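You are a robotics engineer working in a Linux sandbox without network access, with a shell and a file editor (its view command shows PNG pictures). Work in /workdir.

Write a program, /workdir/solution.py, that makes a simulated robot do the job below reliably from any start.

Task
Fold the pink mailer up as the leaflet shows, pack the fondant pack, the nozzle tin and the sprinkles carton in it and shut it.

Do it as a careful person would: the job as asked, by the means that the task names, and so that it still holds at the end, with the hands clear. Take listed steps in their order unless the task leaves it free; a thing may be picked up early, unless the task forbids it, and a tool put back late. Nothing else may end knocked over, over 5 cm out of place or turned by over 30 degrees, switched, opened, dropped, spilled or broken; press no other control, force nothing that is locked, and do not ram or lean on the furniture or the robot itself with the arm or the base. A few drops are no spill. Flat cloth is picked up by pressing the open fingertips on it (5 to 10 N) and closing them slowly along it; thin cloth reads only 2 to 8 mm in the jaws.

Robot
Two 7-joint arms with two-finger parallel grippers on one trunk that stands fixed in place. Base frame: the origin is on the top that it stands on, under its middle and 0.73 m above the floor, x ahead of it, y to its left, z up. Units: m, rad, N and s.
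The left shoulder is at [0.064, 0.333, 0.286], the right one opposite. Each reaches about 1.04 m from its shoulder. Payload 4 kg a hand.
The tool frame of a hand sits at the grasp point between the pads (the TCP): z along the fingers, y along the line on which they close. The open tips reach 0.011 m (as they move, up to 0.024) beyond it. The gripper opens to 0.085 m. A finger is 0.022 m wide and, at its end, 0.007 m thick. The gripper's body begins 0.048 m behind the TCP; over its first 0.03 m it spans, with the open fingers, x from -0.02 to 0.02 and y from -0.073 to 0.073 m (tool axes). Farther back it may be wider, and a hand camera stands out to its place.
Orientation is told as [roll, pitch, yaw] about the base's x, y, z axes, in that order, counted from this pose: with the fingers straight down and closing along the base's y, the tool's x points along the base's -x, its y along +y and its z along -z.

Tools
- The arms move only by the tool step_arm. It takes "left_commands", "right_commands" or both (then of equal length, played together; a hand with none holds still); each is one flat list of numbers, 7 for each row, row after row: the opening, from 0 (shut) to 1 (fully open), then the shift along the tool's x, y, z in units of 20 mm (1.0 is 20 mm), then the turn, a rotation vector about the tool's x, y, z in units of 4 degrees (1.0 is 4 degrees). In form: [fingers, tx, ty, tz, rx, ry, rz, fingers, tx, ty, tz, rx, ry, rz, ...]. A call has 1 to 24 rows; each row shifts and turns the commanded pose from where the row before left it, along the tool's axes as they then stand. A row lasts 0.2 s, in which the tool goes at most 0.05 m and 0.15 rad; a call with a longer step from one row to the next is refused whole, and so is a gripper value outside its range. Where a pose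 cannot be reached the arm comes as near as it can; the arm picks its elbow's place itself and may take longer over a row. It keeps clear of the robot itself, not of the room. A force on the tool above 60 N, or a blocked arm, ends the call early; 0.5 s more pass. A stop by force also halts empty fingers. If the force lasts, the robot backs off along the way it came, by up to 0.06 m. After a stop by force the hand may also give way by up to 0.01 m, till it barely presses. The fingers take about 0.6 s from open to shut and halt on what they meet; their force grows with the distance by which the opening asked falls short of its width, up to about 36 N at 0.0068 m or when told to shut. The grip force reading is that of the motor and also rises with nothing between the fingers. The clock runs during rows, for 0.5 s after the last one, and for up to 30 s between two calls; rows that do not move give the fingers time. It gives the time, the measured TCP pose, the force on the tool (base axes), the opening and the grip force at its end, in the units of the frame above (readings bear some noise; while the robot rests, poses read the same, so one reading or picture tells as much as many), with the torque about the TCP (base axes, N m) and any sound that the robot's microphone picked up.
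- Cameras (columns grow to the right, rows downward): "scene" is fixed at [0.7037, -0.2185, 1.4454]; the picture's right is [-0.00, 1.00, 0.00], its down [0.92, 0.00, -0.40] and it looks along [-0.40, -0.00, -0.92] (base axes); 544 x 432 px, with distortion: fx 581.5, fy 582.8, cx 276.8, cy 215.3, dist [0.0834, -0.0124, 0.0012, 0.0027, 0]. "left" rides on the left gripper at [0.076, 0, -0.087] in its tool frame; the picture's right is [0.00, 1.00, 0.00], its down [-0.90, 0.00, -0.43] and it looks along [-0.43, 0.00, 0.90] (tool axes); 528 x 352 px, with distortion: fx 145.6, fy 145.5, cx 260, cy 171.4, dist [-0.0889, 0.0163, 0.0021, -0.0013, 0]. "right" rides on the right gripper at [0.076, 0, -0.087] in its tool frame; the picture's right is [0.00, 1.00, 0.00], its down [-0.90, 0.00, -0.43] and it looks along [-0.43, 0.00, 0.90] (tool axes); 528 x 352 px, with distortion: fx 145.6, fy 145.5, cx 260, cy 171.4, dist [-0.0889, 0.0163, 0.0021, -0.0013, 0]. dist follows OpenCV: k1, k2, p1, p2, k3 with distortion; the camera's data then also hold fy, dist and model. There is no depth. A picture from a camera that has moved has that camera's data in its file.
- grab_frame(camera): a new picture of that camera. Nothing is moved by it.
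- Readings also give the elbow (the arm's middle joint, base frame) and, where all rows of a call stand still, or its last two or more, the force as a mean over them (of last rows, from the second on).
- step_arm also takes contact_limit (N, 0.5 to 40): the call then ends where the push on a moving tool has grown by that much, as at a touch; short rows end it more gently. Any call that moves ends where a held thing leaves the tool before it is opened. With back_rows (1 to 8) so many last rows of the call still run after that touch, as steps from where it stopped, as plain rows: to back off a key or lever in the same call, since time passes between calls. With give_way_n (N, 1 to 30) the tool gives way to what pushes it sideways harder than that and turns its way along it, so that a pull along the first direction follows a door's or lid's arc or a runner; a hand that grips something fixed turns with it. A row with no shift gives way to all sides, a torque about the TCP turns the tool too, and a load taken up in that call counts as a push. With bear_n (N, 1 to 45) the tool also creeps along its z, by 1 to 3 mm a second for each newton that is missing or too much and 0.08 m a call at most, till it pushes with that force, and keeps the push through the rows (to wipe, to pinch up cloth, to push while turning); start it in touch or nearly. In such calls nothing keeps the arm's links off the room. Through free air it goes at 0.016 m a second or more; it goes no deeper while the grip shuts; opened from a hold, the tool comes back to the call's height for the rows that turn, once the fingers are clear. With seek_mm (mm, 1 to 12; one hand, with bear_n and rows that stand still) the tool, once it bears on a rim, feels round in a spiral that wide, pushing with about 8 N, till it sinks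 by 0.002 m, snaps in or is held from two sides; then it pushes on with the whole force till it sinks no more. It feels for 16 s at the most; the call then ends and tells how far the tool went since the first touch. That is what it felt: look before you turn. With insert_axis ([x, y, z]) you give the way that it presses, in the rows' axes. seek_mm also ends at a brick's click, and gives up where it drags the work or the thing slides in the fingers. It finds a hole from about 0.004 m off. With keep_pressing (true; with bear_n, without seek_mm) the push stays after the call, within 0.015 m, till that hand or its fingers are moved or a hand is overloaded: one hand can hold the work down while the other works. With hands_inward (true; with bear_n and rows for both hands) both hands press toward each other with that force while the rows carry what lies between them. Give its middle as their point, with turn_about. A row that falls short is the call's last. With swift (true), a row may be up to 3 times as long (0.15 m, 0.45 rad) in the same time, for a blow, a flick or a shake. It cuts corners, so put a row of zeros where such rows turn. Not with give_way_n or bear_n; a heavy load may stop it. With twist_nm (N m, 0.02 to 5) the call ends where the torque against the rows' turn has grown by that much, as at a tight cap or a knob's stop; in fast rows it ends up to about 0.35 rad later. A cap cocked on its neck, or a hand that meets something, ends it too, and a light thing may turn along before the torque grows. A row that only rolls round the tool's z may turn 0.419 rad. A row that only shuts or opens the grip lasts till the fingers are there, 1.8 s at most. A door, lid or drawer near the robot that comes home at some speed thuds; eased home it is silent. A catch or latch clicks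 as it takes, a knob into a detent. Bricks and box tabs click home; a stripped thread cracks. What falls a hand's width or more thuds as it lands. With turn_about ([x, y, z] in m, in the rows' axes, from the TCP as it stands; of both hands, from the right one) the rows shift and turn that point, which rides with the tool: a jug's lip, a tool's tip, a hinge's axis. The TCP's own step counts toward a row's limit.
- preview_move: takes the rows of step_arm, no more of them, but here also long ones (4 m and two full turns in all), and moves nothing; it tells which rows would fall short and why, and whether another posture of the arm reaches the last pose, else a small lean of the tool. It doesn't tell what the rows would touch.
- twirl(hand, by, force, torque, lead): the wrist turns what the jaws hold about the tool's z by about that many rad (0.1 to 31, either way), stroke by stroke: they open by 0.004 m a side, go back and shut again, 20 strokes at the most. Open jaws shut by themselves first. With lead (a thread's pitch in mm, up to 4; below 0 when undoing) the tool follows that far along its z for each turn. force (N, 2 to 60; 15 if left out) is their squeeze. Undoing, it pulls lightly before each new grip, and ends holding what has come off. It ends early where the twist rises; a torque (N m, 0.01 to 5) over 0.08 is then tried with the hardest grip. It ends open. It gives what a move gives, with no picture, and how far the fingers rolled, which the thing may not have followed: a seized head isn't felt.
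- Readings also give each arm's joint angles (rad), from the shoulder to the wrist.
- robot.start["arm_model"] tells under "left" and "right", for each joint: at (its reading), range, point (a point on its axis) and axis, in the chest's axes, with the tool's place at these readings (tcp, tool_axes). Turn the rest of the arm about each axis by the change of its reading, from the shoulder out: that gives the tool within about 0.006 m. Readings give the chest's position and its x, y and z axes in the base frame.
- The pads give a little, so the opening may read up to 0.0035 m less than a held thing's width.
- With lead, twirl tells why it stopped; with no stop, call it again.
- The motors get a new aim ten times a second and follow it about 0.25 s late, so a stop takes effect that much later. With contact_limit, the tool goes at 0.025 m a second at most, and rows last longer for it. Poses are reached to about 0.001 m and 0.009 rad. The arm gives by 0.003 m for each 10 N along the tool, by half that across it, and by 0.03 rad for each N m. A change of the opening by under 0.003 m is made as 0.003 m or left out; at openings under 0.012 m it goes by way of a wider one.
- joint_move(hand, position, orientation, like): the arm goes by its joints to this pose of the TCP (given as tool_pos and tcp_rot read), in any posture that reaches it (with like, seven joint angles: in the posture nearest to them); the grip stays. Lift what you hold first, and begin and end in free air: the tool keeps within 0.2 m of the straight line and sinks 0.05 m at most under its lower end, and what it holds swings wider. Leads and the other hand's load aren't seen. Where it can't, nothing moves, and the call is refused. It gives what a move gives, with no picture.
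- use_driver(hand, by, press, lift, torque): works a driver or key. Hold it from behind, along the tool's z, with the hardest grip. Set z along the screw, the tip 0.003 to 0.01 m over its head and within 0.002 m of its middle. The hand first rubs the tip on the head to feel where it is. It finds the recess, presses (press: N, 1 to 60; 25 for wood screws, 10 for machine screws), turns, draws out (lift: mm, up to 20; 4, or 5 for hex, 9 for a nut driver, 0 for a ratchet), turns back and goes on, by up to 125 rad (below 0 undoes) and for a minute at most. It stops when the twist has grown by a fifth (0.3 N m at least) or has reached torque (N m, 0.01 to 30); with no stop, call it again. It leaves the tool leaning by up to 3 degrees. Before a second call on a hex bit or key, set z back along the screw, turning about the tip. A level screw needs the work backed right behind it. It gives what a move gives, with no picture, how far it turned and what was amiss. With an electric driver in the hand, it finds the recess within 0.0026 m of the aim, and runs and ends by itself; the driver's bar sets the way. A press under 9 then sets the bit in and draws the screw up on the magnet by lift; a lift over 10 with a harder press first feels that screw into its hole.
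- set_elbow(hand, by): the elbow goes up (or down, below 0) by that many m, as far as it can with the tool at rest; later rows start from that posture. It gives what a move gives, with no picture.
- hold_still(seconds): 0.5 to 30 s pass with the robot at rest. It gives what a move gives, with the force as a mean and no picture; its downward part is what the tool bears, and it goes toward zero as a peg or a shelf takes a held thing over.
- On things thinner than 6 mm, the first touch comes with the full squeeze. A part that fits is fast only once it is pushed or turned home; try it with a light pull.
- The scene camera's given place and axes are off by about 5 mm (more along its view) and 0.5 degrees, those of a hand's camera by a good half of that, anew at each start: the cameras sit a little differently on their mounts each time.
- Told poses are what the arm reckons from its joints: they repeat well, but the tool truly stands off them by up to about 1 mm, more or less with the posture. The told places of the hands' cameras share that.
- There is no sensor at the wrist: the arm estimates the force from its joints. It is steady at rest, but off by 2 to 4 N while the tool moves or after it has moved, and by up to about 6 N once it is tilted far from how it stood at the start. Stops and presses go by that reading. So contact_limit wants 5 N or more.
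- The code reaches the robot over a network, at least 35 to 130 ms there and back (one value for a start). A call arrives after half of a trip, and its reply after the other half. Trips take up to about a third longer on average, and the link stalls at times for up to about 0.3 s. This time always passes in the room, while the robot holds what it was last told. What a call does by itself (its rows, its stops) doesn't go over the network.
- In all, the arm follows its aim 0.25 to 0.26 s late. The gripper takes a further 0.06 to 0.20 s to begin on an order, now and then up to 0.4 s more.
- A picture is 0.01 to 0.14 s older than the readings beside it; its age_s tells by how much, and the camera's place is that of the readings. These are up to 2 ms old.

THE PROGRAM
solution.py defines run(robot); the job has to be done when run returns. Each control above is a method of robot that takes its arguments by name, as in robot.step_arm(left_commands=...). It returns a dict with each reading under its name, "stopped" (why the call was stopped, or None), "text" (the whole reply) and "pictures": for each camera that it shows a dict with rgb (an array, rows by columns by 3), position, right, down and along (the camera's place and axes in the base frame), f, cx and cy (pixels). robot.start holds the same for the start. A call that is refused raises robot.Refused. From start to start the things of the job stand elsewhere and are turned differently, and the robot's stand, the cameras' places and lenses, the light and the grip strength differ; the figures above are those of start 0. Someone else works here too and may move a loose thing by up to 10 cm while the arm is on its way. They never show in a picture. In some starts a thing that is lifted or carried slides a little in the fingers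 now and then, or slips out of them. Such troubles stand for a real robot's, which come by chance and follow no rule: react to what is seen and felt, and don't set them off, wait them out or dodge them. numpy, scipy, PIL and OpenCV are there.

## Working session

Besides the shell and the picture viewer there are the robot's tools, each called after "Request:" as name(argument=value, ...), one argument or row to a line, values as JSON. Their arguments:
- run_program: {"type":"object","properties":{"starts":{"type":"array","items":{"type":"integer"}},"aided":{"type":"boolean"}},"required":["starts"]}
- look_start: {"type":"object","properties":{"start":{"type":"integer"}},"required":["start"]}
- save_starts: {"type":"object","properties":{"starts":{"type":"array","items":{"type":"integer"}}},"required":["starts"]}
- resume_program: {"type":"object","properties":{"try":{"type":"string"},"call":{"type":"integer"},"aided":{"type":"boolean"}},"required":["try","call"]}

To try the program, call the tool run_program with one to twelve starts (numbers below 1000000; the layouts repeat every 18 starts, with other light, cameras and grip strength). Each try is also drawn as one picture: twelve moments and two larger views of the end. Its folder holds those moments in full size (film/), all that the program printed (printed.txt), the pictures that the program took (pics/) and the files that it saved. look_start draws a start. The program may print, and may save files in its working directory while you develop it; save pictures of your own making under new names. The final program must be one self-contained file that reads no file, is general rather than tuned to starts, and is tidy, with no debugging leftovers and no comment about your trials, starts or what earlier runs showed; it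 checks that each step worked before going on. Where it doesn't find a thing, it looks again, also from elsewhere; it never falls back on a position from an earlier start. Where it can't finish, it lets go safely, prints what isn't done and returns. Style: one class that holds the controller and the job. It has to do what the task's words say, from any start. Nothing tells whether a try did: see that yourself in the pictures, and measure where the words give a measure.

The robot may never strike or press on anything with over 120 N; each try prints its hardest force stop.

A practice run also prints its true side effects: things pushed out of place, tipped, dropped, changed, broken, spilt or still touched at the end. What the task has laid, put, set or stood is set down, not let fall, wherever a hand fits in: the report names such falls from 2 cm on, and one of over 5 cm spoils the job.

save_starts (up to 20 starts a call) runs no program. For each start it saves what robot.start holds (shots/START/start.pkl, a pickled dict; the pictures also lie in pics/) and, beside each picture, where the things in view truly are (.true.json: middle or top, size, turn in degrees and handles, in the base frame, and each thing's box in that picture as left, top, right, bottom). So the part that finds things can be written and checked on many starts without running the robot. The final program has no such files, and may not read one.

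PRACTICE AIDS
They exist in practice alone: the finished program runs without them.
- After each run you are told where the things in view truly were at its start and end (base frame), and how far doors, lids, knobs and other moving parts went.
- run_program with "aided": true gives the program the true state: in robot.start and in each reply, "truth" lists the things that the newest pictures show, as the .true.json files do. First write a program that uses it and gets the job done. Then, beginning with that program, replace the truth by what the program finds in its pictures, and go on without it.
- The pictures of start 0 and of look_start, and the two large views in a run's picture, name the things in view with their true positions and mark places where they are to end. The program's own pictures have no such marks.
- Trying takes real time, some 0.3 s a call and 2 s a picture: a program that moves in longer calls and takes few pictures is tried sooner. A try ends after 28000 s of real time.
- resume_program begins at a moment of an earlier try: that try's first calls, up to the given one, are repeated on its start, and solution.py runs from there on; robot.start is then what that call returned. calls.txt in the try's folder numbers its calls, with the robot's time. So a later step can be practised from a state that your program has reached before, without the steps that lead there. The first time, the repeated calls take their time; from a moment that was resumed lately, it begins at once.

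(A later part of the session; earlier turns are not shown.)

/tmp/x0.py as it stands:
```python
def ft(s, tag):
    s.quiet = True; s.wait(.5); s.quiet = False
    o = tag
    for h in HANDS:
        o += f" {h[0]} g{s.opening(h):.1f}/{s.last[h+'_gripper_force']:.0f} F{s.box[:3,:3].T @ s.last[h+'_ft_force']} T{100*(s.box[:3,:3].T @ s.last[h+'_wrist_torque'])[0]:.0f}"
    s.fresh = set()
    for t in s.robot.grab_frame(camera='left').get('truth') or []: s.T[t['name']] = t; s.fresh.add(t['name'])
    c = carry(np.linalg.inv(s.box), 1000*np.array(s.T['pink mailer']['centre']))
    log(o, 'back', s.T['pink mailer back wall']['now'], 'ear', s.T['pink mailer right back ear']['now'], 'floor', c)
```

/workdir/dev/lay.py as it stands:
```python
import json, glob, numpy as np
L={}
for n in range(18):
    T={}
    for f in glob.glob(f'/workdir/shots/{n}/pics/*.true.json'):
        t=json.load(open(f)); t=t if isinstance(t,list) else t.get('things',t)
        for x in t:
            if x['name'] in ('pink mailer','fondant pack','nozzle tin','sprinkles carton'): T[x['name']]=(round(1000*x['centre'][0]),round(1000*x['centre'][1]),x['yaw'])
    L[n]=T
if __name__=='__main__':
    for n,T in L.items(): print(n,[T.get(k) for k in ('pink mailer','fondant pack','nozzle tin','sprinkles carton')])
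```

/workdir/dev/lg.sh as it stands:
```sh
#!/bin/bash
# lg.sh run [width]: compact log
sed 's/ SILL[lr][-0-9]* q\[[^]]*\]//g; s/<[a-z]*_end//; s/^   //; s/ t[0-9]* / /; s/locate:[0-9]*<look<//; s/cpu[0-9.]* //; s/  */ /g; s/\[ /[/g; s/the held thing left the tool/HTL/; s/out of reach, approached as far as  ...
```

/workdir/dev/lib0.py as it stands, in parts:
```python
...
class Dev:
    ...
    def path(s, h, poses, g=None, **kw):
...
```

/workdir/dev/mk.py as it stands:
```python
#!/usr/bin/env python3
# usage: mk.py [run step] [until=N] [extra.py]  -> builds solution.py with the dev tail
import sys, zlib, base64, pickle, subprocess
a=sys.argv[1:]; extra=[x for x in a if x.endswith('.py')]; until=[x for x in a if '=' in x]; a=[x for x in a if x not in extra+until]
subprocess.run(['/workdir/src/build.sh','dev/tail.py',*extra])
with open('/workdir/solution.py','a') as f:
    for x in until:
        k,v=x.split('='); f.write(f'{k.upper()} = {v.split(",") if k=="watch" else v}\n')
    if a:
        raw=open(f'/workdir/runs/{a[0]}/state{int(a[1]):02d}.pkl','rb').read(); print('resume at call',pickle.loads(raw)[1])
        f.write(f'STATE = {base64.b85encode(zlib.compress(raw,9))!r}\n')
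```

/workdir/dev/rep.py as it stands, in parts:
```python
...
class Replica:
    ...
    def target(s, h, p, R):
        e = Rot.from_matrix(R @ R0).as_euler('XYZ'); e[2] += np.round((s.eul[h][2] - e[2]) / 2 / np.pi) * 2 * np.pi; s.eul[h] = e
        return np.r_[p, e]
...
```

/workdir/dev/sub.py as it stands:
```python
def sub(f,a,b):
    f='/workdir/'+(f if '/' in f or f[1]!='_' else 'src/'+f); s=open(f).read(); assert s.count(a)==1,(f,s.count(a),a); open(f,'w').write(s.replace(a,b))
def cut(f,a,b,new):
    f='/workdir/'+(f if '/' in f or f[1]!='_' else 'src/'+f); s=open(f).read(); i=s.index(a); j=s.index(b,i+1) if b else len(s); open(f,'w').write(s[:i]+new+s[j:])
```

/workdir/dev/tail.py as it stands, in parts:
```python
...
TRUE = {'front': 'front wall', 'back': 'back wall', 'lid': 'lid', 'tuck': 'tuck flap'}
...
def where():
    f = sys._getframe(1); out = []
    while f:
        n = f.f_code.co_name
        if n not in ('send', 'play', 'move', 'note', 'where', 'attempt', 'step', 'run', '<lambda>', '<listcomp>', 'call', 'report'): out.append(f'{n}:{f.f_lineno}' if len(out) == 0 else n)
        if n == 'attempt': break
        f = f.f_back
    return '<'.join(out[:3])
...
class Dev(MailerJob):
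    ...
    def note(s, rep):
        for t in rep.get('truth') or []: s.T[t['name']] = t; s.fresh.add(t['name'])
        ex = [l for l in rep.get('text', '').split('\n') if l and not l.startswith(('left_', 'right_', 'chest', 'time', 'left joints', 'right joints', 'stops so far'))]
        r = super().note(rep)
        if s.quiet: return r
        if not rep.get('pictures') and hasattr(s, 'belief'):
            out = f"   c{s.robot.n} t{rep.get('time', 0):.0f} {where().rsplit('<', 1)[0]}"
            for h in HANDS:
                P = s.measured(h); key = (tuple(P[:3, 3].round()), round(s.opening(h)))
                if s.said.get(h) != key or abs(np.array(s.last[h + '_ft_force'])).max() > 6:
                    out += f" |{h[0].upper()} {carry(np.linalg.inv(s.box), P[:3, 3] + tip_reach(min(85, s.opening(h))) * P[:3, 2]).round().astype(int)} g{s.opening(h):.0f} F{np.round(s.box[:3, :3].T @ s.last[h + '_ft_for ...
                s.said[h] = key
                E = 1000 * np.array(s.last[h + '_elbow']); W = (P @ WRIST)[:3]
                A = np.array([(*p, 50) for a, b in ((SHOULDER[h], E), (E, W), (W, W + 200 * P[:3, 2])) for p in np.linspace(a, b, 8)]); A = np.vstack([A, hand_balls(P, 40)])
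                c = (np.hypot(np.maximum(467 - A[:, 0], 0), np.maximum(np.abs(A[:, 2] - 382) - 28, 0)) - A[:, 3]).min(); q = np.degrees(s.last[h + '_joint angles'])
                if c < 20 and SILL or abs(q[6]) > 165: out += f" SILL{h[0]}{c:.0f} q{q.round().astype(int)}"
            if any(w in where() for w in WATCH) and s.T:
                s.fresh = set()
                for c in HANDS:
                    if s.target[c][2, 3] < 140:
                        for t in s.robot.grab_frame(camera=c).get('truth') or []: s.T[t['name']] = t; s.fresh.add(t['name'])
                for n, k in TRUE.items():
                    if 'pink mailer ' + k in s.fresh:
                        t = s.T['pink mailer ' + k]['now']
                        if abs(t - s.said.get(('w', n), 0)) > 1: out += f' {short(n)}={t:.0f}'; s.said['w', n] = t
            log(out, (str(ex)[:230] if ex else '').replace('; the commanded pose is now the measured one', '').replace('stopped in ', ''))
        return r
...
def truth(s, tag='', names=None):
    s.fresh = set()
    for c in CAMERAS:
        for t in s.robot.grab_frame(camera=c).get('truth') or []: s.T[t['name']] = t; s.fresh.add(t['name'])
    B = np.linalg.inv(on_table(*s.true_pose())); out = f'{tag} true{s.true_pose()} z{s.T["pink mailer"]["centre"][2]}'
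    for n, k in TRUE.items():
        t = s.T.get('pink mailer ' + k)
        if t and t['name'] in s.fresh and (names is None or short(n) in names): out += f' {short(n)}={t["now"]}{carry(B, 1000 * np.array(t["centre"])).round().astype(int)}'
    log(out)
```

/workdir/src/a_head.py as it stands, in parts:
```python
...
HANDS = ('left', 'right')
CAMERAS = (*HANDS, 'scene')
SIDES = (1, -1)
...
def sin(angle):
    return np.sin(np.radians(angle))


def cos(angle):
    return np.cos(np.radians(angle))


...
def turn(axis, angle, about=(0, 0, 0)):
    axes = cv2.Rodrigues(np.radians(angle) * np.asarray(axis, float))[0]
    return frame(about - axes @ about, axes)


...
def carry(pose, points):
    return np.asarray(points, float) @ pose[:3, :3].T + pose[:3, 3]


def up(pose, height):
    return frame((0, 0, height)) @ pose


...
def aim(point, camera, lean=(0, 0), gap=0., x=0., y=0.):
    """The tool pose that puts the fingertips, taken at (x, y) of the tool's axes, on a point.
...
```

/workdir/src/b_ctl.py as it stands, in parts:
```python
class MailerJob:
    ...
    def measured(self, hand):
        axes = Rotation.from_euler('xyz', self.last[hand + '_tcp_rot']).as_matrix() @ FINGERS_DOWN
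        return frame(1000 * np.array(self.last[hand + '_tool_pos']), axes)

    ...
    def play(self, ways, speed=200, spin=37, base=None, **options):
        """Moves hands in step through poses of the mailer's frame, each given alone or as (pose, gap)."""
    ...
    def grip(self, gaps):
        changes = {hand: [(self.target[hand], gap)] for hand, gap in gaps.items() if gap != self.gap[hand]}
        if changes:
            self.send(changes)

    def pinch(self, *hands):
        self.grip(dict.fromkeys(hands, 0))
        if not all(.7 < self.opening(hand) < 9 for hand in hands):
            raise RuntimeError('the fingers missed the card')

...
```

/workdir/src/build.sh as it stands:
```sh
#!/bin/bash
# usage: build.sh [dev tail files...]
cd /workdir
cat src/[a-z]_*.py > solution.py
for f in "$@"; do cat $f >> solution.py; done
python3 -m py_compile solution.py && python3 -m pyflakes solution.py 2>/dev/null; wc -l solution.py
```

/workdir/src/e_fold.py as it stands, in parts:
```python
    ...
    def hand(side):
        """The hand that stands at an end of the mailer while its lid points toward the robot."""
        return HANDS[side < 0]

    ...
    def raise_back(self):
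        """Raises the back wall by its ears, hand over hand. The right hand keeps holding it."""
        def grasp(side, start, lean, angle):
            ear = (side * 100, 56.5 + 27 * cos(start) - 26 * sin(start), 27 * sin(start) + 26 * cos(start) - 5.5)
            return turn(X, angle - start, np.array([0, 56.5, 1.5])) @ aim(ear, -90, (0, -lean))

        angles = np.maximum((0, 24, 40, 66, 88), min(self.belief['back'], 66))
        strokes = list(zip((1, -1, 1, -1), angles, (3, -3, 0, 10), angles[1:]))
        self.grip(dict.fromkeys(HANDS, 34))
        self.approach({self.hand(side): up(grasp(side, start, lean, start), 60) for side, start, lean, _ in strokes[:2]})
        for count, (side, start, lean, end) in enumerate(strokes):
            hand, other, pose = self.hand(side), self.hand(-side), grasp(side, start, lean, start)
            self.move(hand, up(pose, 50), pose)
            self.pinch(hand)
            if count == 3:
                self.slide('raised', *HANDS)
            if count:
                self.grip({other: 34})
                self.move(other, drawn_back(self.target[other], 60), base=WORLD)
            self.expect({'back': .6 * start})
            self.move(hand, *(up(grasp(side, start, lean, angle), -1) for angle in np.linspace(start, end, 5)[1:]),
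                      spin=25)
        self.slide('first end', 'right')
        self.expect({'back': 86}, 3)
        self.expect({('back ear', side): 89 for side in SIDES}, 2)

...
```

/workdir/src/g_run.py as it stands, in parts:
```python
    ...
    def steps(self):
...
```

Request:
resume_program(
  try="067_start47",
  call=204,
  aided=true,
)

```text
start 47: the program ran to its end; ended at 346 s after 27 calls; force stops 0; side effects: none; picture: runs/068_start47/film.png
truly, at the start (base frame, m): pink mailer middle [0.26, -0.159, 0.002], turned 78.0 degrees; fondant pack middle [0.279, -0.536, 0.012], turned 56.0 degrees; pink mailer inside top [0.256, -0.159, 0.003], turned 78.0 degrees; nozzle tin middle [0.233, 0.14, 0.011], turned -134.0 degrees; sprinkles carton middle [0.056, 0.107, 0.013], turned -152.0 degrees; pink mailer right front ear middle [0.368, -0.055, 0.002], turned to -0.0 degrees (shut 90.0, open 0.0); pink mailer right wall top middle [0.294, 0.002, 0.002], turned to 0.0 degrees (shut 90.0, open 0.0); pink mailer right outer wall middle [0.287, -0.03, 0.002], turned to -0.0 degrees (shut 90.0, open 0.0); pink mailer right inner wall middle [0.3, 0.033, 0.002], turned to 0.0 degrees (shut 90.0, open 0.0); pink mailer front wall middle [0.343, -0.177, 0.002], turned to -0.0 degrees (shut 90.0, open 0.0); pink mailer right back ear middle [0.203, -0.02, 0.002], turned to 0.0 degrees (shut 90.0, open 0.0); pink mailer back wall middle [0.176, -0.142, 0.002], turned to -0.0 degrees (shut 90.0, open 0.0); pink mailer right lid wing middle [0.116, -0.013, 0.002], turned to 0.0 degrees (shut 90.0, open 0.0); pink mailer left front ear middle [0.316, -0.299, 0.002], turned to -0.0 degrees (shut 90.0, open 0.0); pink mailer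 lid middle [0.094, -0.124, 0.002], turned to -0.0 degrees (shut 90.0, open 0.0); pink mailer left outer wall middle [0.232, -0.289, 0.002], turned to -0.0 degrees (shut 90.0, open 0.0)
truly, at the end (base frame, m): pink mailer middle [0.319, -0.055, 0.002], turned 120.0 degrees; fondant pack middle [0.279, -0.536, 0.012], turned 56.0 degrees; pink mailer inside top [0.316, -0.057, 0.003], turned 120.0 degrees; nozzle tin middle [0.29, 0.33, 0.011], turned 180.0 degrees; sprinkles carton middle [0.29, -0.429, 0.013], turned -151.0 degrees; pink mailer right back ear middle [0.196, -0.008, 0.026], turned to 85.4 degrees (shut 90.0, open 0.0); pink mailer left back ear middle [0.296, -0.185, 0.026], turned to 85.2 degrees (shut 90.0, open 0.0); pink mailer right outer wall middle [0.254, 0.06, 0.002], turned to -0.0 degrees (shut 90.0, open 0.0); pink mailer right inner wall middle [0.238, 0.088, 0.031], turned to 88.1 degrees (shut 90.0, open 0.0); pink mailer right wall top middle [0.238, 0.089, 0.002], turned to 9.1 degrees (shut 90.0, open 0.0); pink mailer right front ear middle [0.301, 0.052, 0.033], turned to 85.2 degrees (shut 90.0, open 0.0); pink mailer back wall middle [0.245, -0.097, 0.002], turned to -0.2 degrees (shut 90.0, open 0.0); pink mailer right lid wing middle [0.115, -0.04, 0.002], turned to 1.4 degrees (shut 90.0, open 0.0); pink mailer left inner wall middle [0.401, -0.198, 0.031], turned to 88.2 degrees (shut 90.0, open 0.0); pink mailer left lid wing middle [0.227, -0.237, 0.002], turned to 1.1 degrees (shut 90.0, open 0.0); pink mailer left outer wall middle [0.385, -0.17, 0.002], turned to 0.2 degrees (shut 90.0, open 0.0)
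truly, parts that move: pink mailer right front ear turns from 90 (shut) to 0 (open) degrees: -0 at the start, -0 to 85.4 on the way, 85.2 at the end; pink mailer right wall top turns from 90 (shut) to 0 (open) degrees: 0 at the start, 0 to 9.2 on the way, 9.1 at the end; pink mailer right outer wall turns from 90 (shut) to 0 (open) degrees: -0 at the start, -0 to 0.2 on the way, -0 at the end; pink mailer right inner wall turns from 90 (shut) to 0 (open) degrees: 0 at the start, 0 to 88.4 on the way, 88.1 at the end; pink mailer front wall turns from 90 (shut) to 0 (open) degrees: -0 at the start, -0 to 90.1 on the way, 80.7 at the end; pink mailer right back ear turns from 90 (shut) to 0 (open) degrees: 0 at the start, 0 to 90.2 on the way, 85.4 at the end; pink mailer back wall turns from 90 (shut) to 0 (open) degrees: -0 at the start, -0.2 to 12.6 on the way, -0.2 at the end; pink mailer right lid wing turns from 90 (shut) to 0 (open) degrees: 0 at the start, 0 to 1.4 on the way, 1.4 at the end
```

```bash
cd /workdir; grep -v "^   c" runs/068_start47/log.txt; grep -i "reach\|stop" runs/068_start47/log.txt
```

```text
open l g32.7/0 F[0.5 1.  1.6] T-10 r g34.0/0 F[-0.1 -1.1  0.6] T17 back -0.1 ear 85.1 floor [-0.5  1.   2. ]
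pinch l g2.6/18 F[0.4 1.1 1.4] T-11 r g34.0/0 F[-0.1 -1.1  0.6] T18 back -0.0 ear 90.1 floor [0.4 0.5 2. ]
10 l g2.6/18 F[0.5 0.9 0.8] T-24 r g34.0/0 F[-0.1 -1.1  0.6] T18 back 9.5 ear 90.2 floor [0.4 0.5 2. ]
15 l g2.6/18 F[1.2 0.8 2.2] T-16 r g34.0/0 F[-0.1 -1.1  0.6] T18 back 12.2 ear 90.0 floor [-0.1 -0.4  2. ]
20 l g2.6/18 F[ 0.7 -0.5  2.5] T-6 r g34.0/0 F[-0.2 -1.1  0.5] T18 back 12.5 ear 89.9 floor [ 0.3 -1.8  3. ]
25 l g2.6/18 F[0.5 0.7 3.4] T-42 r g34.0/0 F[-0.2 -1.1  0.5] T17 back 12.4 ear 90.1 floor [ 0.6 -3.1  3. ]
30 l g3.3/18 F[0.9 0.5 2.1] T-27 r g34.0/0 F[-0.2 -1.2  0.6] T21 back 12.2 ear 89.9 floor [ 1.  -4.5  4. ]
35 l g2.6/18 F[-0.2 -0.3  1.8] T-22 r g34.0/0 F[-0.2 -1.1  0.5] T18 back 12.1 ear 89.8 floor [ 0.5 -5.4  5. ]
open l g34.0/0 F[ 0.1 -0.   0.7] T-0 r g34.0/0 F[-0.2 -1.1  0.5] T20 back -0.2 ear 85.4 floor [ 0.5 -5.4  2. ]
```

```bash
cd /workdir; cat > /tmp/x1.py <<'E'
def run(robot):
    s = Dev(robot); s.steps(); s.keep = False
    s.belief.update(x=314.6, y=-58.1, yaw=120); s.target = {h: s.measured(h) for h in HANDS}; s.gap = dict.fromkeys(HANDS, 34)
    def grasp(side, start, lean, angle, a=27, b=26):
        ear = (side * 100, 56.5 + a * cos(start) - b * sin(start), a * sin(start) + b * cos(start) - 5.5)
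        return turn(X, angle - start, np.array([0, 56.5, 1.5])) @ aim(ear, -90, (0, -lean))
    both = lambda a, dz=0: {s.hand(k): [up(grasp(k, 0, -12, a, 22, 30), dz)] for k in SIDES}
    s.play(both(0, 50)); s.play(both(0)); ft(s, 'open'); s.pinch(*HANDS); ft(s, 'pinch')
    for a in (10, 15, 20, 25, 30, 35, 40, 45, 50, 56):
        s.play(both(a), spin=25); ft(s, str(a))
    s.grip({'right': 34}); ft(s, 'open R')
    s.grip({'left': 34}); ft(s, 'open')
E
dev/mk.py 065_start47 5 /tmp/x0.py /tmp/x1.py
```

```text
1583 solution.py
resume at call 189
```

Request:
resume_program(
  try="067_start47",
  call=204,
  aided=true,
)

```text
start 47: the program crashed; ended at 332 s after 2 calls; force stops 0; side effects: none; picture: runs/069_start47/film.png
truly, at the start (base frame, m): pink mailer middle [0.26, -0.159, 0.002], turned 78.0 degrees; fondant pack middle [0.279, -0.536, 0.012], turned 56.0 degrees; pink mailer inside top [0.256, -0.159, 0.003], turned 78.0 degrees; nozzle tin middle [0.233, 0.14, 0.011], turned -134.0 degrees; sprinkles carton middle [0.056, 0.107, 0.013], turned -152.0 degrees; pink mailer right front ear middle [0.368, -0.055, 0.002], turned to -0.0 degrees (shut 90.0, open 0.0); pink mailer right wall top middle [0.294, 0.002, 0.002], turned to 0.0 degrees (shut 90.0, open 0.0); pink mailer right outer wall middle [0.287, -0.03, 0.002], turned to -0.0 degrees (shut 90.0, open 0.0); pink mailer right inner wall middle [0.3, 0.033, 0.002], turned to 0.0 degrees (shut 90.0, open 0.0); pink mailer front wall middle [0.343, -0.177, 0.002], turned to -0.0 degrees (shut 90.0, open 0.0); pink mailer right back ear middle [0.203, -0.02, 0.002], turned to 0.0 degrees (shut 90.0, open 0.0); pink mailer back wall middle [0.176, -0.142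, 0.002], turned to -0.0 degrees (shut 90.0, open 0.0); pink mailer right lid wing middle [0.116, -0.013, 0.002], turned to 0.0 degrees (shut 90.0, open 0.0); pink mailer left front ear middle [0.316, -0.299, 0.002], turned to -0.0 degrees (shut 90.0, open 0.0); pink mailer lid middle [0.094, -0.124, 0.002], turned to -0.0 degrees (shut 90.0, open 0.0); pink mailer left outer wall middle [0.232, -0.289, 0.002], turned to -0.0 degrees (shut 90.0, open 0.0)
truly, at the end (base frame, m): pink mailer middle [0.314, -0.059, 0.002], turned 120.0 degrees; fondant pack middle [0.279, -0.536, 0.012], turned 56.0 degrees; pink mailer inside top [0.311, -0.061, 0.003], turned 120.0 degrees; nozzle tin middle [0.29, 0.33, 0.011], turned 180.0 degrees; sprinkles carton middle [0.29, -0.429, 0.013], turned -151.0 degrees; pink mailer right back ear middle [0.191, -0.011, 0.026], turned to 85.1 degrees (shut 90.0, open 0.0); pink mailer left back ear middle [0.292, -0.189, 0.026], turned to 85.3 degrees (shut 90.0, open 0.0); pink mailer right lid wing middle [0.11, -0.044, 0.002], turned to 0.3 degrees (shut 90.0, open 0.0); pink mailer right inner wall middle [0.233, 0.084, 0.031], turned to 88.3 degrees (shut 90.0, open 0.0); pink mailer right outer wall middle [0.249, 0.057, 0.002], turned to 0.1 degrees (shut 90.0, open 0.0); pink mailer left inner wall middle [0.396, -0.202, 0.031], turned to 88.3 degrees (shut 90.0, open 0.0); pink mailer left outer wall middle [0.38, -0.174, 0.002], turned to 0.1 degrees (shut 90.0, open 0.0); pink mailer left lid wing middle [0.222, -0.241, 0.002], turned to 0.2 degrees (shut 90.0, open 0.0); pink mailer back wall middle [0.24, -0.101, 0.002], turned to -0.1 degrees (shut 90.0, open 0.0); pink mailer left front ear middle [0.396, -0.128,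 0.033], turned to 87.9 degrees (shut 90.0, open 0.0); pink mailer right front ear middle [0.296, 0.048, 0.033], turned to 85.4 degrees (shut 90.0, open 0.0)
truly, parts that move: pink mailer right front ear turns from 90 (shut) to 0 (open) degrees: -0 at the start, -0 to 85.4 on the way, 85.4 at the end; pink mailer right wall top turns from 90 (shut) to 0 (open) degrees: 0 at the start, 0 to 9.2 on the way, 9.2 at the end; pink mailer right outer wall turns from 90 (shut) to 0 (open) degrees: -0 at the start, -0 to 0.1 on the way, 0.1 at the end; pink mailer right inner wall turns from 90 (shut) to 0 (open) degrees: 0 at the start, 0 to 88.3 on the way, 88.3 at the end; pink mailer front wall turns from 90 (shut) to 0 (open) degrees: -0 at the start, -0 to -0 on the way, -0 at the end; pink mailer right back ear turns from 90 (shut) to 0 (open) degrees: 0 at the start, 0 to 85.1 on the way, 85.1 at the end; pink mailer back wall turns from 90 (shut) to 0 (open) degrees: -0 at the start, -0.1 to -0 on the way, -0.1 at the end; pink mailer right lid wing turns from 90 (shut) to 0 (open) degrees: 0 at the start, 0 to 0.3 on the way, 0.3 at the end
Traceback (most recent call last):
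  File "solution.py", line 1579, in run
    s.play(both(0, 50)); s.play(both(0)); ft(s, 'open'); s.pinch(*HANDS); ft(s, 'pinch')
                         ~~~~~~^^^^^^^^^
  File "solution.py", line 252, in play
    return self.send({hand: rows[1:] for hand, rows in marks.items()}, **options)
           ~~~~~~~~~^^^^^^^^^^^^^^^^^^^^^^^^^^^^^^^^^^^^^^^^^^^^^^^^^^^^^^^^^^^^^
  File "solution.py", line 230, in send
    raise RuntimeError(stop)
RuntimeError: out of reach, approached as far as the arm can: row 1 (row 1: joint 4 at its end (1 is at the shoulder); short by 0.01 m and 0.0 rad)
```

```bash
cd /workdir; grep -v "^   c" runs/069_start47/log.txt; grep -i "reach\|stop" runs/069_start47/log.txt
```

```text
   c191 t332 <module>:74<_run_code |L [101  79  50] g33 F[-1  0  1] |R [-100   77   59] g34 F[-1  0 -1] ['right hand out of reach, approached as far as the arm can: row 1 (row 1: joint 4 at its end (1 is at the shoulder); short by 0.01 m and 0.0 rad)']
```

```bash
cd /workdir; sed -i 's/grasp(k, 0, -12, a, 22, 30)/grasp(k, 0, -3, a, 22, 30)/; s/45, 50, 56/45, 50/' /tmp/x1.py; dev/mk.py 065_start47 5 /tmp/x0.py /tmp/x1.py
```

```text
1583 solution.py
resume at call 189
```

Request:
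resume_program(
  try="067_start47",
  call=204,
  aided=true,
)

```text
start 47: the program ran to its end; ended at 355 s after 40 calls; force stops 0; side effects: kit box right inner is still touched; picture: runs/070_start47/film.png
truly, at the start (base frame, m): pink mailer middle [0.26, -0.159, 0.002], turned 78.0 degrees; fondant pack middle [0.279, -0.536, 0.012], turned 56.0 degrees; pink mailer inside top [0.256, -0.159, 0.003], turned 78.0 degrees; nozzle tin middle [0.233, 0.14, 0.011], turned -134.0 degrees; sprinkles carton middle [0.056, 0.107, 0.013], turned -152.0 degrees; pink mailer right front ear middle [0.368, -0.055, 0.002], turned to -0.0 degrees (shut 90.0, open 0.0); pink mailer right wall top middle [0.294, 0.002, 0.002], turned to 0.0 degrees (shut 90.0, open 0.0); pink mailer right outer wall middle [0.287, -0.03, 0.002], turned to -0.0 degrees (shut 90.0, open 0.0); pink mailer right inner wall middle [0.3, 0.033, 0.002], turned to 0.0 degrees (shut 90.0, open 0.0); pink mailer front wall middle [0.343, -0.177, 0.002], turned to -0.0 degrees (shut 90.0, open 0.0); pink mailer right back ear middle [0.203, -0.02, 0.002], turned to 0.0 degrees (shut 90.0, open 0.0); pink mailer back wall middle [0.176, -0.142, 0.002], turned to -0.0 degrees (shut 90.0, open 0.0); pink mailer right lid wing middle [0.116, -0.013, 0.002], turned to 0.0 degrees (shut 90.0, open 0.0); pink mailer left front ear middle [0.316, -0.299, 0.002], turned to -0.0 degrees (shut 90.0, open 0.0); pink mailer lid middle [0.094, -0.124, 0.002], turned to -0.0 degrees (shut 90.0, open 0.0); pink mailer left outer wall middle [0.232, -0.289, 0.002], turned to -0.0 degrees (shut 90.0, open 0.0)
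truly, at the end (base frame, m): pink mailer middle [0.318, -0.056, 0.015], turned 119.0 degrees; fondant pack middle [0.279, -0.536, 0.012], turned 56.0 degrees; pink mailer inside top [0.315, -0.059, 0.016], turned 119.0 degrees; nozzle tin middle [0.29, 0.33, 0.011], turned 180.0 degrees; sprinkles carton middle [0.29, -0.429, 0.013], turned -151.0 degrees; pink mailer right back ear middle [0.198, -0.007, 0.028], turned to 85.3 degrees (shut 90.0, open 0.0); pink mailer left back ear middle [0.297, -0.185, 0.028], turned to 85.5 degrees (shut 90.0, open 0.0); pink mailer left outer wall middle [0.383, -0.172, 0.015], turned to 0.0 degrees (shut 90.0, open 0.0); pink mailer right outer wall middle [0.254, 0.059, 0.015], turned to -0.0 degrees (shut 90.0, open 0.0); pink mailer left front ear middle [0.392, -0.131, 0.055], turned to 87.9 degrees (shut 90.0, open 0.0); pink mailer right front ear middle [0.294, 0.046, 0.055], turned to 85.3 degrees (shut 90.0, open 0.0); pink mailer left inner wall middle [0.393, -0.204, 0.044], turned to 88.0 degrees (shut 90.0, open 0.0); pink mailer right inner wall middle [0.232, 0.085, 0.044], turned to 87.0 degrees (shut 90.0, open 0.0); pink mailer left wall top middle [0.399, -0.2, 0.016], turned to 7.9 degrees (shut 90.0, open 0.0); pink mailer right wall top middle [0.238, 0.087, 0.016], turned to 8.2 degrees (shut 90.0, open 0.0); pink mailer back wall middle [0.245, -0.097, 0.003], turned to 17.0 degrees (shut 90.0, open 0.0)
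truly, parts that move: pink mailer right front ear turns from 90 (shut) to 0 (open) degrees: -0 at the start, -0 to 85.4 on the way, 85.3 at the end; pink mailer right wall top turns from 90 (shut) to 0 (open) degrees: 0 at the start, 0 to 9.2 on the way, 8.2 at the end; pink mailer right outer wall turns from 90 (shut) to 0 (open) degrees: -0 at the start, -0 to 0.2 on the way, -0 at the end; pink mailer right inner wall turns from 90 (shut) to 0 (open) degrees: 0 at the start, 0 to 88.3 on the way, 87 at the end; pink mailer front wall turns from 90 (shut) to 0 (open) degrees: -0 at the start, -0 to -0 on the way, -0 at the end; pink mailer right back ear turns from 90 (shut) to 0 (open) degrees: 0 at the start, 0 to 90.1 on the way, 85.3 at the end; pink mailer back wall turns from 90 (shut) to 0 (open) degrees: -0 at the start, -0.1 to 17 on the way, 17 at the end; pink mailer right lid wing turns from 90 (shut) to 0 (open) degrees: 0 at the start, 0 to 0.3 on the way, 0.3 at the end
```

```bash
cd /workdir; grep -v "^   c" runs/070_start47/log.txt; grep -i "reach\|stop" runs/070_start47/log.txt
```

```text
open l g32.7/0 F[-1.  -0.1  0.6] T27 r g34.0/0 F[-0.3 -1.1  0.2] T29 back -0.1 ear 85.1 floor [-0.5  1.   2. ]
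pinch l g2.6/18 F[-2.7  0.6  0.6] T25 r g3.3/18 F[ 1.8 -1.6  0.4] T27 back -0.0 ear 89.9 floor [0.4 0.5 2. ]
10 l g3.3/18 F[0.1 1.  1.6] T-8 r g3.3/18 F[ 0.5 -0.9  0.8] T-11 back -0.0 ear 89.8 floor [-0.1 -0.4  2. ]
15 l g3.3/18 F[-1.3  1.3  1.5] T-22 r g3.3/18 F[ 0.9 -1.4  1.8] T6 back -0.0 ear 89.7 floor [-0.1 -0.4  2. ]
20 l g3.3/18 F[0.1 0.8 1.8] T-34 r g3.3/18 F[ 0.7 -1.7  1.5] T-12 back -0.0 ear 90.1 floor [-0.1 -0.4  2. ]
25 l g3.3/18 F[-1.2  1.6  1.5] T-23 r g3.3/18 F[ 1.8 -1.7  1.3] T-5 back -0.0 ear 89.9 floor [-0.1 -0.4  2. ]
30 l g3.3/18 F[-0.4  1.3  3.2] T-50 r g3.3/18 F[ 0.5 -1.4  0.9] T-21 back -0.0 ear 89.9 floor [-0.6 -1.3  2. ]
35 l g3.3/18 F[0.  0.8 4.6] T-45 r g3.3/18 F[-0.2 -1.6  0.5] T-20 back -0.0 ear 89.7 floor [-0.1 -0.4  2. ]
40 l g3.3/17 F[ 0.6 -0.2  4.3] T-25 r g2.6/18 F[ 0.8 -0.9  1.6] T-14 back -0.0 ear 89.5 floor [-0.1 -0.4  2. ]
45 l g2.6/17 F[-1.   1.   5.5] T-33 r g2.6/18 F[ 1.4 -2.   1.3] T-25 back -0.0 ear 89.7 floor [-0.1 -0.4  2. ]
50 l g3.3/18 F[-0.4 -0.3  4.6] T-26 r g2.6/18 F[ 1.2 -1.3  2.6] T-39 back -0.0 ear 89.6 floor [-0.1 -0.4  2. ]
open R l g3.3/18 F[-0.3 -0.5  4.6] T-27 r g34.0/0 F[ 1.1 -1.3  2.9] T-37 back -0.0 ear 89.7 floor [-0.1 -0.4  2. ]
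open l g34.0/0 F[-0.3 -0.6  2.1] T-20 r g34.0/0 F[ 1.1 -1.3  2.9] T-37 back 17.0 ear 85.3 floor [ 0.1 -4.  15. ]
```

```bash
cd /workdir; for r in 065_start47 065_start44 065_start42 065_start53 065_start48 062_start14; do echo $r; dev/lg.sh $r 200 | grep -E "finish|wait.*finish|GAUGE front" | sed 's/<fold_front//' | awk 'NR<=12' | grep -E "wait|GAUGE" ; dev/lg.sh $r 200 | grep -E "wait.*fold_(back_ear|inner|front_ear)" | head -3 | sed 's/|[LR] \[[^]]*\] g[67][0-9] F\[[^]]*\]//'; done; grep -n "kp\|stiff\|yield\|crease" dev/rep.py | head -20
```

```text
065_start47
c77 wait:268<finish |L [-26 13 4] g53 F[4 9 27] |R [-26 -84 51] g0 F[-2 -7 6] 
 GAUGE front 33
c97 wait:268<finish |L [-6 63 6] g71 F[2 3 24] |R [-26 -31 28] g0 F[-3 -7 7] 
c127 wait:268<fold_front_ear  
c136 wait:268<fold_back_ear  
c146 wait:268<fold_inner |L [133 5 8] g0 F[-3 0 4]  
065_start44
 GAUGE front 0
 GAUGE front 0
c103 wait:268<finish |L [-27 12 5] g54 F[4 8 32] |R [-25 -86 53] g0 F[-2 -8 8] 
 GAUGE front 36
c122 wait:268<finish |L [-6 62 6] g72 F[4 2 22] |R [-25 -31 29] g0 F[0 -8 8] 
c149 wait:268<fold_front_ear  
c158 wait:268<fold_back_ear  
c197 wait:268<fold_inner  
065_start42
 GAUGE front 4
 GAUGE front 4
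c125 wait:268<finish |L [26 14 4] g54 F[-4 5 26] |R [27 -86 51] g0 F[1 -11 8] 
 GAUGE front 33
c144 wait:268<finish |L [6 64 6] g72 F[-4 -2 23] |R [26 -29 29] g0 F[-2 -7 10] 
c173 wait:268<fold_front_ear |L [70 -28 17] g0 F[1 1 0]  
c182 wait:268<fold_back_ear  
c192 wait:268<fold_inner  
065_start53
c80 wait:268<finish |L [-28 9 4] g53 F[5 9 31] |R [-23 -86 53] g0 F[-1 -8 7] 
 GAUGE front 36
c100 wait:268<finish |L [-6 61 6] g71 F[3 2 24] |R [-24 -30 32] g0 F[-3 -6 6] 
 GAUGE front 83
c129 wait:268<fold_front_ear |L [71 -29 18] g0 F[2 2 0]  
c138 wait:268<fold_back_ear  
c148 wait:268<fold_inner |L [134 4 7] g0 F[0 0 4]  
065_start48
c91 wait:268<finish |L [-26 12 5] g53 F[5 8 31] 
 GAUGE front 38
c110 wait:268<finish |L [-6 61 6] g71 F[3 4 24] |R [-24 -30 30] g0 F[-1 -5 7] 
 GAUGE front 78
c138 wait:268<fold_front_ear |L [70 -29 18] g0 F[1 0 -2]  
c147 wait:268<fold_back_ear  
c178 wait:268<fold_inner  
062_start14
c83 wait:268<finish |L [-26 11 5] g52 F[5 11 30] 
 GAUGE front 37
c102 wait:268<finish |L [-6 62 6] g70 F[0 4 24] |R [-23 -31 30] g0 F[-1 -8 8] 
 GAUGE front 82
c130 wait:268<fold_front_ear |L [74 -33 26] g0 F[-1 1 0]  
c139 wait:268<fold_back_ear |L [74 78 22] g0 F[0 0 0]  
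c149 wait:268<fold_inner  
28:            x += f'<body gravcomp=".9" name="{n}" pos="{(o[0]-po[0])/1000} {(o[1]-po[1])/1000} 0"><joint name="{n}" axis="{ax[0]} {ax[1]} 0" stiffness="{1.27*L/1000*(2.9 if 'top' in n else 1)}" range="-.09 3.3" limited="true" solreflimit=".004 1" frictionloss="{.05*L/1000}" damping="{(.25 if n in ("back wall", "lid") else .04)*L/1000}" armature="{1e-4*L/1000}"/><geom class="card" name="{n}" {g}/>{body(n, o)}</body>'
42:        act += ''.join(f'<position joint="{h}{i}" kp="{(2000,2000,3300,33,33,33)[i]}"/>' for i in range(6)) + f'<position joint="{h}a1" kp="33" forcerange="-4 4"/>'
65:        s.J = np.array([m.joint(p[0]).id for p in PARTS]); s.Q = m.jnt_qposadr[s.J]; s.names = [p[0] for p in PARTS]; m.jnt_stiffness[s.J] *= k
70:    def save(s): return pickle.dumps(dict(q=s.d.qpos.copy(), v=s.d.qvel.copy(), c=s.d.ctrl.copy(), t=s.d.time, sp=s.m.qpos_spring.copy(), k=s.m.jnt_stiffness.copy(), o={k: getattr(s, k) for k in ('cmd', 'gap', 'latched', 'eul')}))
72:        b = pickle.loads(b); s.d.qpos[:] = b['q']; s.d.qvel[:] = b['v']; s.d.ctrl[:] = b['c']; s.d.time = b['t']; s.m.qpos_spring[:] = b['sp']; s.m.jnt_stiffness[:] = b['k']; s.__dict__.update(b['o'])
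95:                        for p in (' outer wall', ' wall top', ' inner wall'): j = s.J[s.names.index(sd + p)]; m.jnt_stiffness[j] = 5; m.qpos_spring[m.jnt_qposadr[j]] = np.pi / 2
```

```bash
cd /workdir
python3 - <<'E'
import sys; sys.path.insert(0,'dev')
from sub import *
cut('e_fold.py','        def grasp(side, start, lean, angle):','        angles = np.maximum','''        def grasp(side, start, lean, angle):
            ear = carry(hinge(start), (side * 100, 72, 42))
            return hinge(angle - start) @ aim(ear, -90, (0, -lean))

        hinge = lambda angle: turn(X, angle, np.array([0, 56.5, 1.5]))
''')
sub('e_fold.py',"up(grasp(side, start, lean, angle), -1) for","up(grasp(side, start, lean, angle), -2) for")
E
cd dev; cat kin.py | head -70; time python3 kin.py 5 7 2>&1 | tail -30
```

```text
"""Kinematic dry run: no physics, no pictures."""
import os, sys, glob, time, inspect, pickle, numpy as np
exec(''.join(open(f).read() for f in sorted(glob.glob('/workdir/src/[a-z]_*.py'))))
from lay import L
from ik import Arm
ARM={h:Arm(h) for h in HANDS}
np.set_printoptions(precision=0, suppress=True, linewidth=220)
L[0]['sprinkles carton']=(6,182,-155); L[17].setdefault('nozzle tin',(250,150,30))
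def elbow(h,P):
    S=SHOULDER[h]; W=(P@WRIST)[:3]; d=np.linalg.norm(W-S); a=(420**2-314**2+d*d)/(2*d); n=unit(W-S); r=np.sqrt(max(0,420**2-a*a)); e=unit(Z-n*n[2])
    return S+a*n+r*e, W, d
def q67(h,P):
    E,W,d=elbow(h,P); f=unit(W-E); z=P[:3,2]; q6=np.degrees(np.arccos(np.clip(f@z,-1,1)))
    ax=unit(np.cross(f,z)); ref=np.cross(ax,z)*-1
    return q6, -np.degrees(np.arctan2(np.cross(ref,P[:3,0])@z, ref@P[:3,0]))
class Fake:
    class Refused(Exception): pass
    def __init__(s,B):
        s.B=B; s.P={h:MailerJob.aside(h) for h in HANDS}; s.g=dict.fromkeys(HANDS,85.); s.t=0; s.calls=0; s.q={h:s.home(h) for h in HANDS}; s.trace=None; s.warn={}; s.job=None; s.start=s.reply(); s.log=[]
    def home(s,h):
        q=np.array([0,.2,0,2,0,1,-1.6]); return ARM[h].ik(q,s.P[h],200)[0]
    def joint_move(s,hand,position,orientation,like):
        s.P[hand]=frame(1000*np.array(position),Rotation.from_euler('xyz',orientation).as_matrix()@FINGERS_DOWN); q=ARM[hand].ik(np.array(like),s.P[hand],200)[0]; s.t+=1+abs(q-s.q[hand]).max()*2; s.q[hand]=q; return s.reply()
    def reply(s,text=''):
        r=dict(stopped=None,text=text,time=s.t)
        for h in HANDS:
            g=s.g[h]
            if g<1: g=s.width(h)
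            r.update({h+'_tool_pos':s.P[h][:3,3]/1000,h+'_tcp_rot':Rotation.from_matrix(s.P[h][:3,:3]@FINGERS_DOWN).as_euler('xyz'),h+'_opening':g/1000,h+'_ft_force':[0,0,36],h+'_elbow':ARM[h].fk(s.q[h])[2][3]/1000,h+'_joint angles':list(s.q[h])})
        return r
    def width(s,h):
        for f in inspect.stack(0):
            if f.function=='pick_up': return f.frame.f_locals['grasp'].width
        return s.job.held[1].width if s.job and s.job.held else 3
    def where(s):
        st=[f for f in inspect.stack(0) if f.filename=='<string>' and f.function not in ('send','play','move','travel','lift','grip','attempt','step','run','<lambda>','rest','approach')]
        return '<'.join(f.function for f in st[:2])
    def w(s,kind,h,val,worst):
        k=(s.where(),kind,h); s.warn[k]=worst(s.warn.get(k,val),val)
    def walk(s,kw):
        P=dict(s.P); rows={h:np.reshape(kw[h+'_commands'],(-1,7)) for h in HANDS if h+'_commands' in kw}
        for i in range(len(next(iter(rows.values())))):
            for h,r in rows.items(): P[h]=P[h]@frame(r[i,1:4]*20,Rotation.from_rotvec(np.radians(r[i,4:]*4)).as_matrix())
            yield dict(P),{h:r[i] for h,r in rows.items()}
    def preview_move(s,**kw):
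        q=dict(s.q)
        for P,rows in s.walk(kw):
            for h in rows:
                q[h],e=ARM[h].ik(q[h],P[h]); J=ARM[h].fk(q[h])[2]; O=ARM[HANDS[h=='left']].fk(q[HANDS[h=='left']])[2]
                A=np.array([(*p,45) for i in (1,3,5) for p in np.linspace(J[i],J[i+2] if i<5 else J[6],8)]); B=np.array([(*p,50) for i in (1,3) for p in np.linspace(O[i],O[i+2],8)])
                if e>2 or clearance(A,B)<3 or clearance(A,TRUNK[24:])<3: return dict(text='would fall short')
        return dict(text='every row is in reach')
    def step_arm(s,**kw):
        s.calls+=1; s.t+=.7
        for P,rows in s.walk(kw):
            s.t+=.2; s.P=P
            for h,r in rows.items():
                assert np.linalg.norm(r[1:4])*20<=50 and np.radians(np.linalg.norm(r[4:])*4)<=.15 and 0<=r[0]<=1, r
                s.g[h]=r[0]*85; old=s.q[h]; s.q[h],e=ARM[h].ik(old,P[h]); J=ARM[h].fk(s.q[h])[2]; E,W=J[3],J[5]; d=np.linalg.norm(W-SHOULDER[h]); q=np.degrees(s.q[h]); b=hand_balls(P[h],s.g[h]); o=HANDS[h=='left']
                if d<247: s.w('near',h,d,min)
                if d>700: s.w('far',h,d,max)
                if e>1: s.w('SHORT',h,e,max)
                for i,lim in ((2,95),(4,165),(5,113),(6,168)):
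                    if abs(q[i])>lim: s.w(f'q{i+1}',h,abs(q[i]),max)
                if abs(s.q[h]-old).max()>.6: s.w('jerk',h,np.degrees(abs(s.q[h]-old).max()),max)
                z=(b[6:,2]-b[6:,3]).min()
                if z<0: s.w('table',h,z,min)
                c=clearance(b,hand_balls(P[o],s.g[o]))
                if c<4: s.w('hands',h,c,min)
                c=clearance(b,TRUNK)
   pick spr at [ 282. -186.] right angle 0 lean 8 cost 0 for park
   pick noz at [ 107. -192.] left angle 180 lean -8 cost 35 for park
   pick fon at [  0. 550.] left angle 180 lean 8 cost 0 for put_in
   pick noz at [290. 355.] left angle 0 lean 8 cost 0 for put_in
   pick spr at [ 290. -330.] right angle 0 lean 8 cost 0 for put_in
The mailer is folded, packed and shut.
5 sim 609s calls 286 pics 105 cpu 19
      begin<fold_front q7 right 175
      fold_front q7 right 173
      finish<fold_front q7 right 172
      finish<fold_front hands right -2
      fold_back_ear<crease_side hands left 1
      fold_back_ear<crease_side hands right 1
      raise_back<first_end sill right 12
      leave<lower_lid sill left 15
      leave<lower_lid sill right 15
   pick noz at [232. 281.] left angle 0 lean 32 cost 12 for park
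   pick spr at [  3. 222.] left angle 0 lean 48 cost 20 for park
   pick fon at [ 239. -417.] right angle 0 lean 16 cost 4 for put_in
   pick noz at [290. 330.] left angle 0 lean 8 cost 0 for put_in
   pick spr at [255. 405.] left angle 0 lean 8 cost 0 for put_in
The mailer is folded, packed and shut.
7 sim 588s calls 277 pics 97 cpu 16
      begin<fold_front hands left -3
      begin<fold_front hands right -3
      finish<fold_front hands left -2
      fold_back_ear<crease_side hands left 1
      fold_back_ear<crease_side hands right 1
real	0m37.498s
user	0m36.144s
sys	0m0.402s
```

```bash
cd /workdir; python3 - <<'E'
import sys; sys.path.insert(0,'dev')
from sub import *
sub('dev/tail.py',"""                for c in HANDS:
                    if s.target[c][2, 3] < 140:""","""                for c in CAMERAS:
                    if c == 'scene' or s.target[c][2, 3] < 140:""")
sub('dev/tail.py',"""                for n, k in TRUE.items():
                    if 'pink mailer ' + k in s.fresh:
                        t = s.T['pink mailer ' + k]['now']
""","""                if 'pink mailer' in s.fresh: out += f" floor{carry(np.linalg.inv(s.box), 1000 * np.array(s.T['pink mailer']['centre'])).round().astype(int)}"
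                for n, k in TRUE.items():
                    if 'pink mailer ' + k in s.fresh:
                        t = s.T['pink mailer ' + k]['now']
""")
sub('dev/tail.py',"if any(w in where() for w in WATCH) and s.T:","if any(w in where() for w in WATCH) and s.T and not where().startswith('grip'):")
E
dev/mk.py 065_start47 5 until=6 watch=raise_back
```

```text
1564 solution.py
resume at call 189
```

Request:
resume_program(
  try="065_start47",
  call=189,
  aided=true,
)

```text
start 47: the program ran to its end; ended at 429 s after 126 calls; force stops 0; side effects: none; picture: runs/071_start47/film.png
truly, at the start (base frame, m): pink mailer middle [0.26, -0.159, 0.002], turned 78.0 degrees; fondant pack middle [0.279, -0.536, 0.012], turned 56.0 degrees; pink mailer inside top [0.256, -0.159, 0.003], turned 78.0 degrees; nozzle tin middle [0.233, 0.14, 0.011], turned -134.0 degrees; sprinkles carton middle [0.056, 0.107, 0.013], turned -152.0 degrees; pink mailer right front ear middle [0.368, -0.055, 0.002], turned to -0.0 degrees (shut 90.0, open 0.0); pink mailer right wall top middle [0.294, 0.002, 0.002], turned to 0.0 degrees (shut 90.0, open 0.0); pink mailer right outer wall middle [0.287, -0.03, 0.002], turned to -0.0 degrees (shut 90.0, open 0.0); pink mailer right inner wall middle [0.3, 0.033, 0.002], turned to 0.0 degrees (shut 90.0, open 0.0); pink mailer front wall middle [0.343, -0.177, 0.002], turned to -0.0 degrees (shut 90.0, open 0.0); pink mailer right back ear middle [0.203, -0.02, 0.002], turned to 0.0 degrees (shut 90.0, open 0.0); pink mailer back wall middle [0.176, -0.142, 0.002], turned to -0.0 degrees (shut 90.0, open 0.0); pink mailer right lid wing middle [0.116, -0.013, 0.002], turned to 0.0 degrees (shut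 90.0, open 0.0); pink mailer left front ear middle [0.316, -0.299, 0.002], turned to -0.0 degrees (shut 90.0, open 0.0); pink mailer lid middle [0.094, -0.124, 0.002], turned to -0.0 degrees (shut 90.0, open 0.0); pink mailer left outer wall middle [0.232, -0.289, 0.002], turned to -0.0 degrees (shut 90.0, open 0.0)
truly, at the end (base frame, m): pink mailer middle [0.213, -0.082, 0.002], turned 87.0 degrees; fondant pack middle [0.279, -0.536, 0.012], turned 56.0 degrees; pink mailer inside top [0.209, -0.081, 0.003], turned 87.0 degrees; nozzle tin middle [0.29, 0.33, 0.011], turned 180.0 degrees; sprinkles carton middle [0.29, -0.429, 0.013], turned -151.0 degrees; pink mailer left inner wall middle [0.204, -0.246, 0.032], turned to 88.0 degrees (shut 90.0, open 0.0); pink mailer left front ear middle [0.24, -0.185, 0.03], turned to 86.9 degrees (shut 90.0, open 0.0); pink mailer left lid wing middle [0.141, -0.191, 0.115], turned to 0.2 degrees (shut 90.0, open 0.0); pink mailer left outer wall middle [0.205, -0.214, 0.002], turned to 0.9 degrees (shut 90.0, open 0.0); pink mailer left back ear middle [0.173, -0.181, 0.031], turned to 85.6 degrees (shut 90.0, open 0.0); pink mailer front wall middle [0.271, -0.085, 0.03], turned to 87.1 degrees (shut 90.0, open 0.0); pink mailer tuck flap middle [0.142, -0.078, 0.194], turned to 0.0 degrees (shut 90.0, open 0.0); pink mailer lid middle [0.148, -0.078, 0.114], turned to -0.1 degrees (shut 90.0, open 0.0); pink mailer back wall middle [0.154, -0.078, 0.031], turned to 85.7 degrees (shut 90.0, open 0.0); pink mailer right wall top middle [0.218, 0.018, 0.06], turned to 81.9 degrees (shut 90.0, open 0.0); pink mailer right front ear middle [0.251, 0.017, 0.03], turned to 89.5 degrees (shut 90.0, open 0.0)
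truly, parts that move: pink mailer right front ear turns from 90 (shut) to 0 (open) degrees: -0 at the start, -0 to 90.1 on the way, 89.5 at the end; pink mailer right wall top turns from 90 (shut) to 0 (open) degrees: 0 at the start, 0 to 84.6 on the way, 81.9 at the end; pink mailer right outer wall turns from 90 (shut) to 0 (open) degrees: -0 at the start, -0 to 90.5 on the way, 89.5 at the end; pink mailer right inner wall turns from 90 (shut) to 0 (open) degrees: 0 at the start, 0 to 129.5 on the way, 97.3 at the end; pink mailer front wall turns from 90 (shut) to 0 (open) degrees: -0 at the start, -0 to 89.8 on the way, 87.1 at the end; pink mailer right back ear turns from 90 (shut) to 0 (open) degrees: 0 at the start, 0 to 90.2 on the way, 89.4 at the end; pink mailer back wall turns from 90 (shut) to 0 (open) degrees: -0 at the start, -0 to 85.7 on the way, 85.7 at the end; pink mailer right lid wing turns from 90 (shut) to 0 (open) degrees: 0 at the start, 0 to 0.3 on the way, 0.2 at the end
The mailer is folded, packed and shut.
end 315 428.5
```

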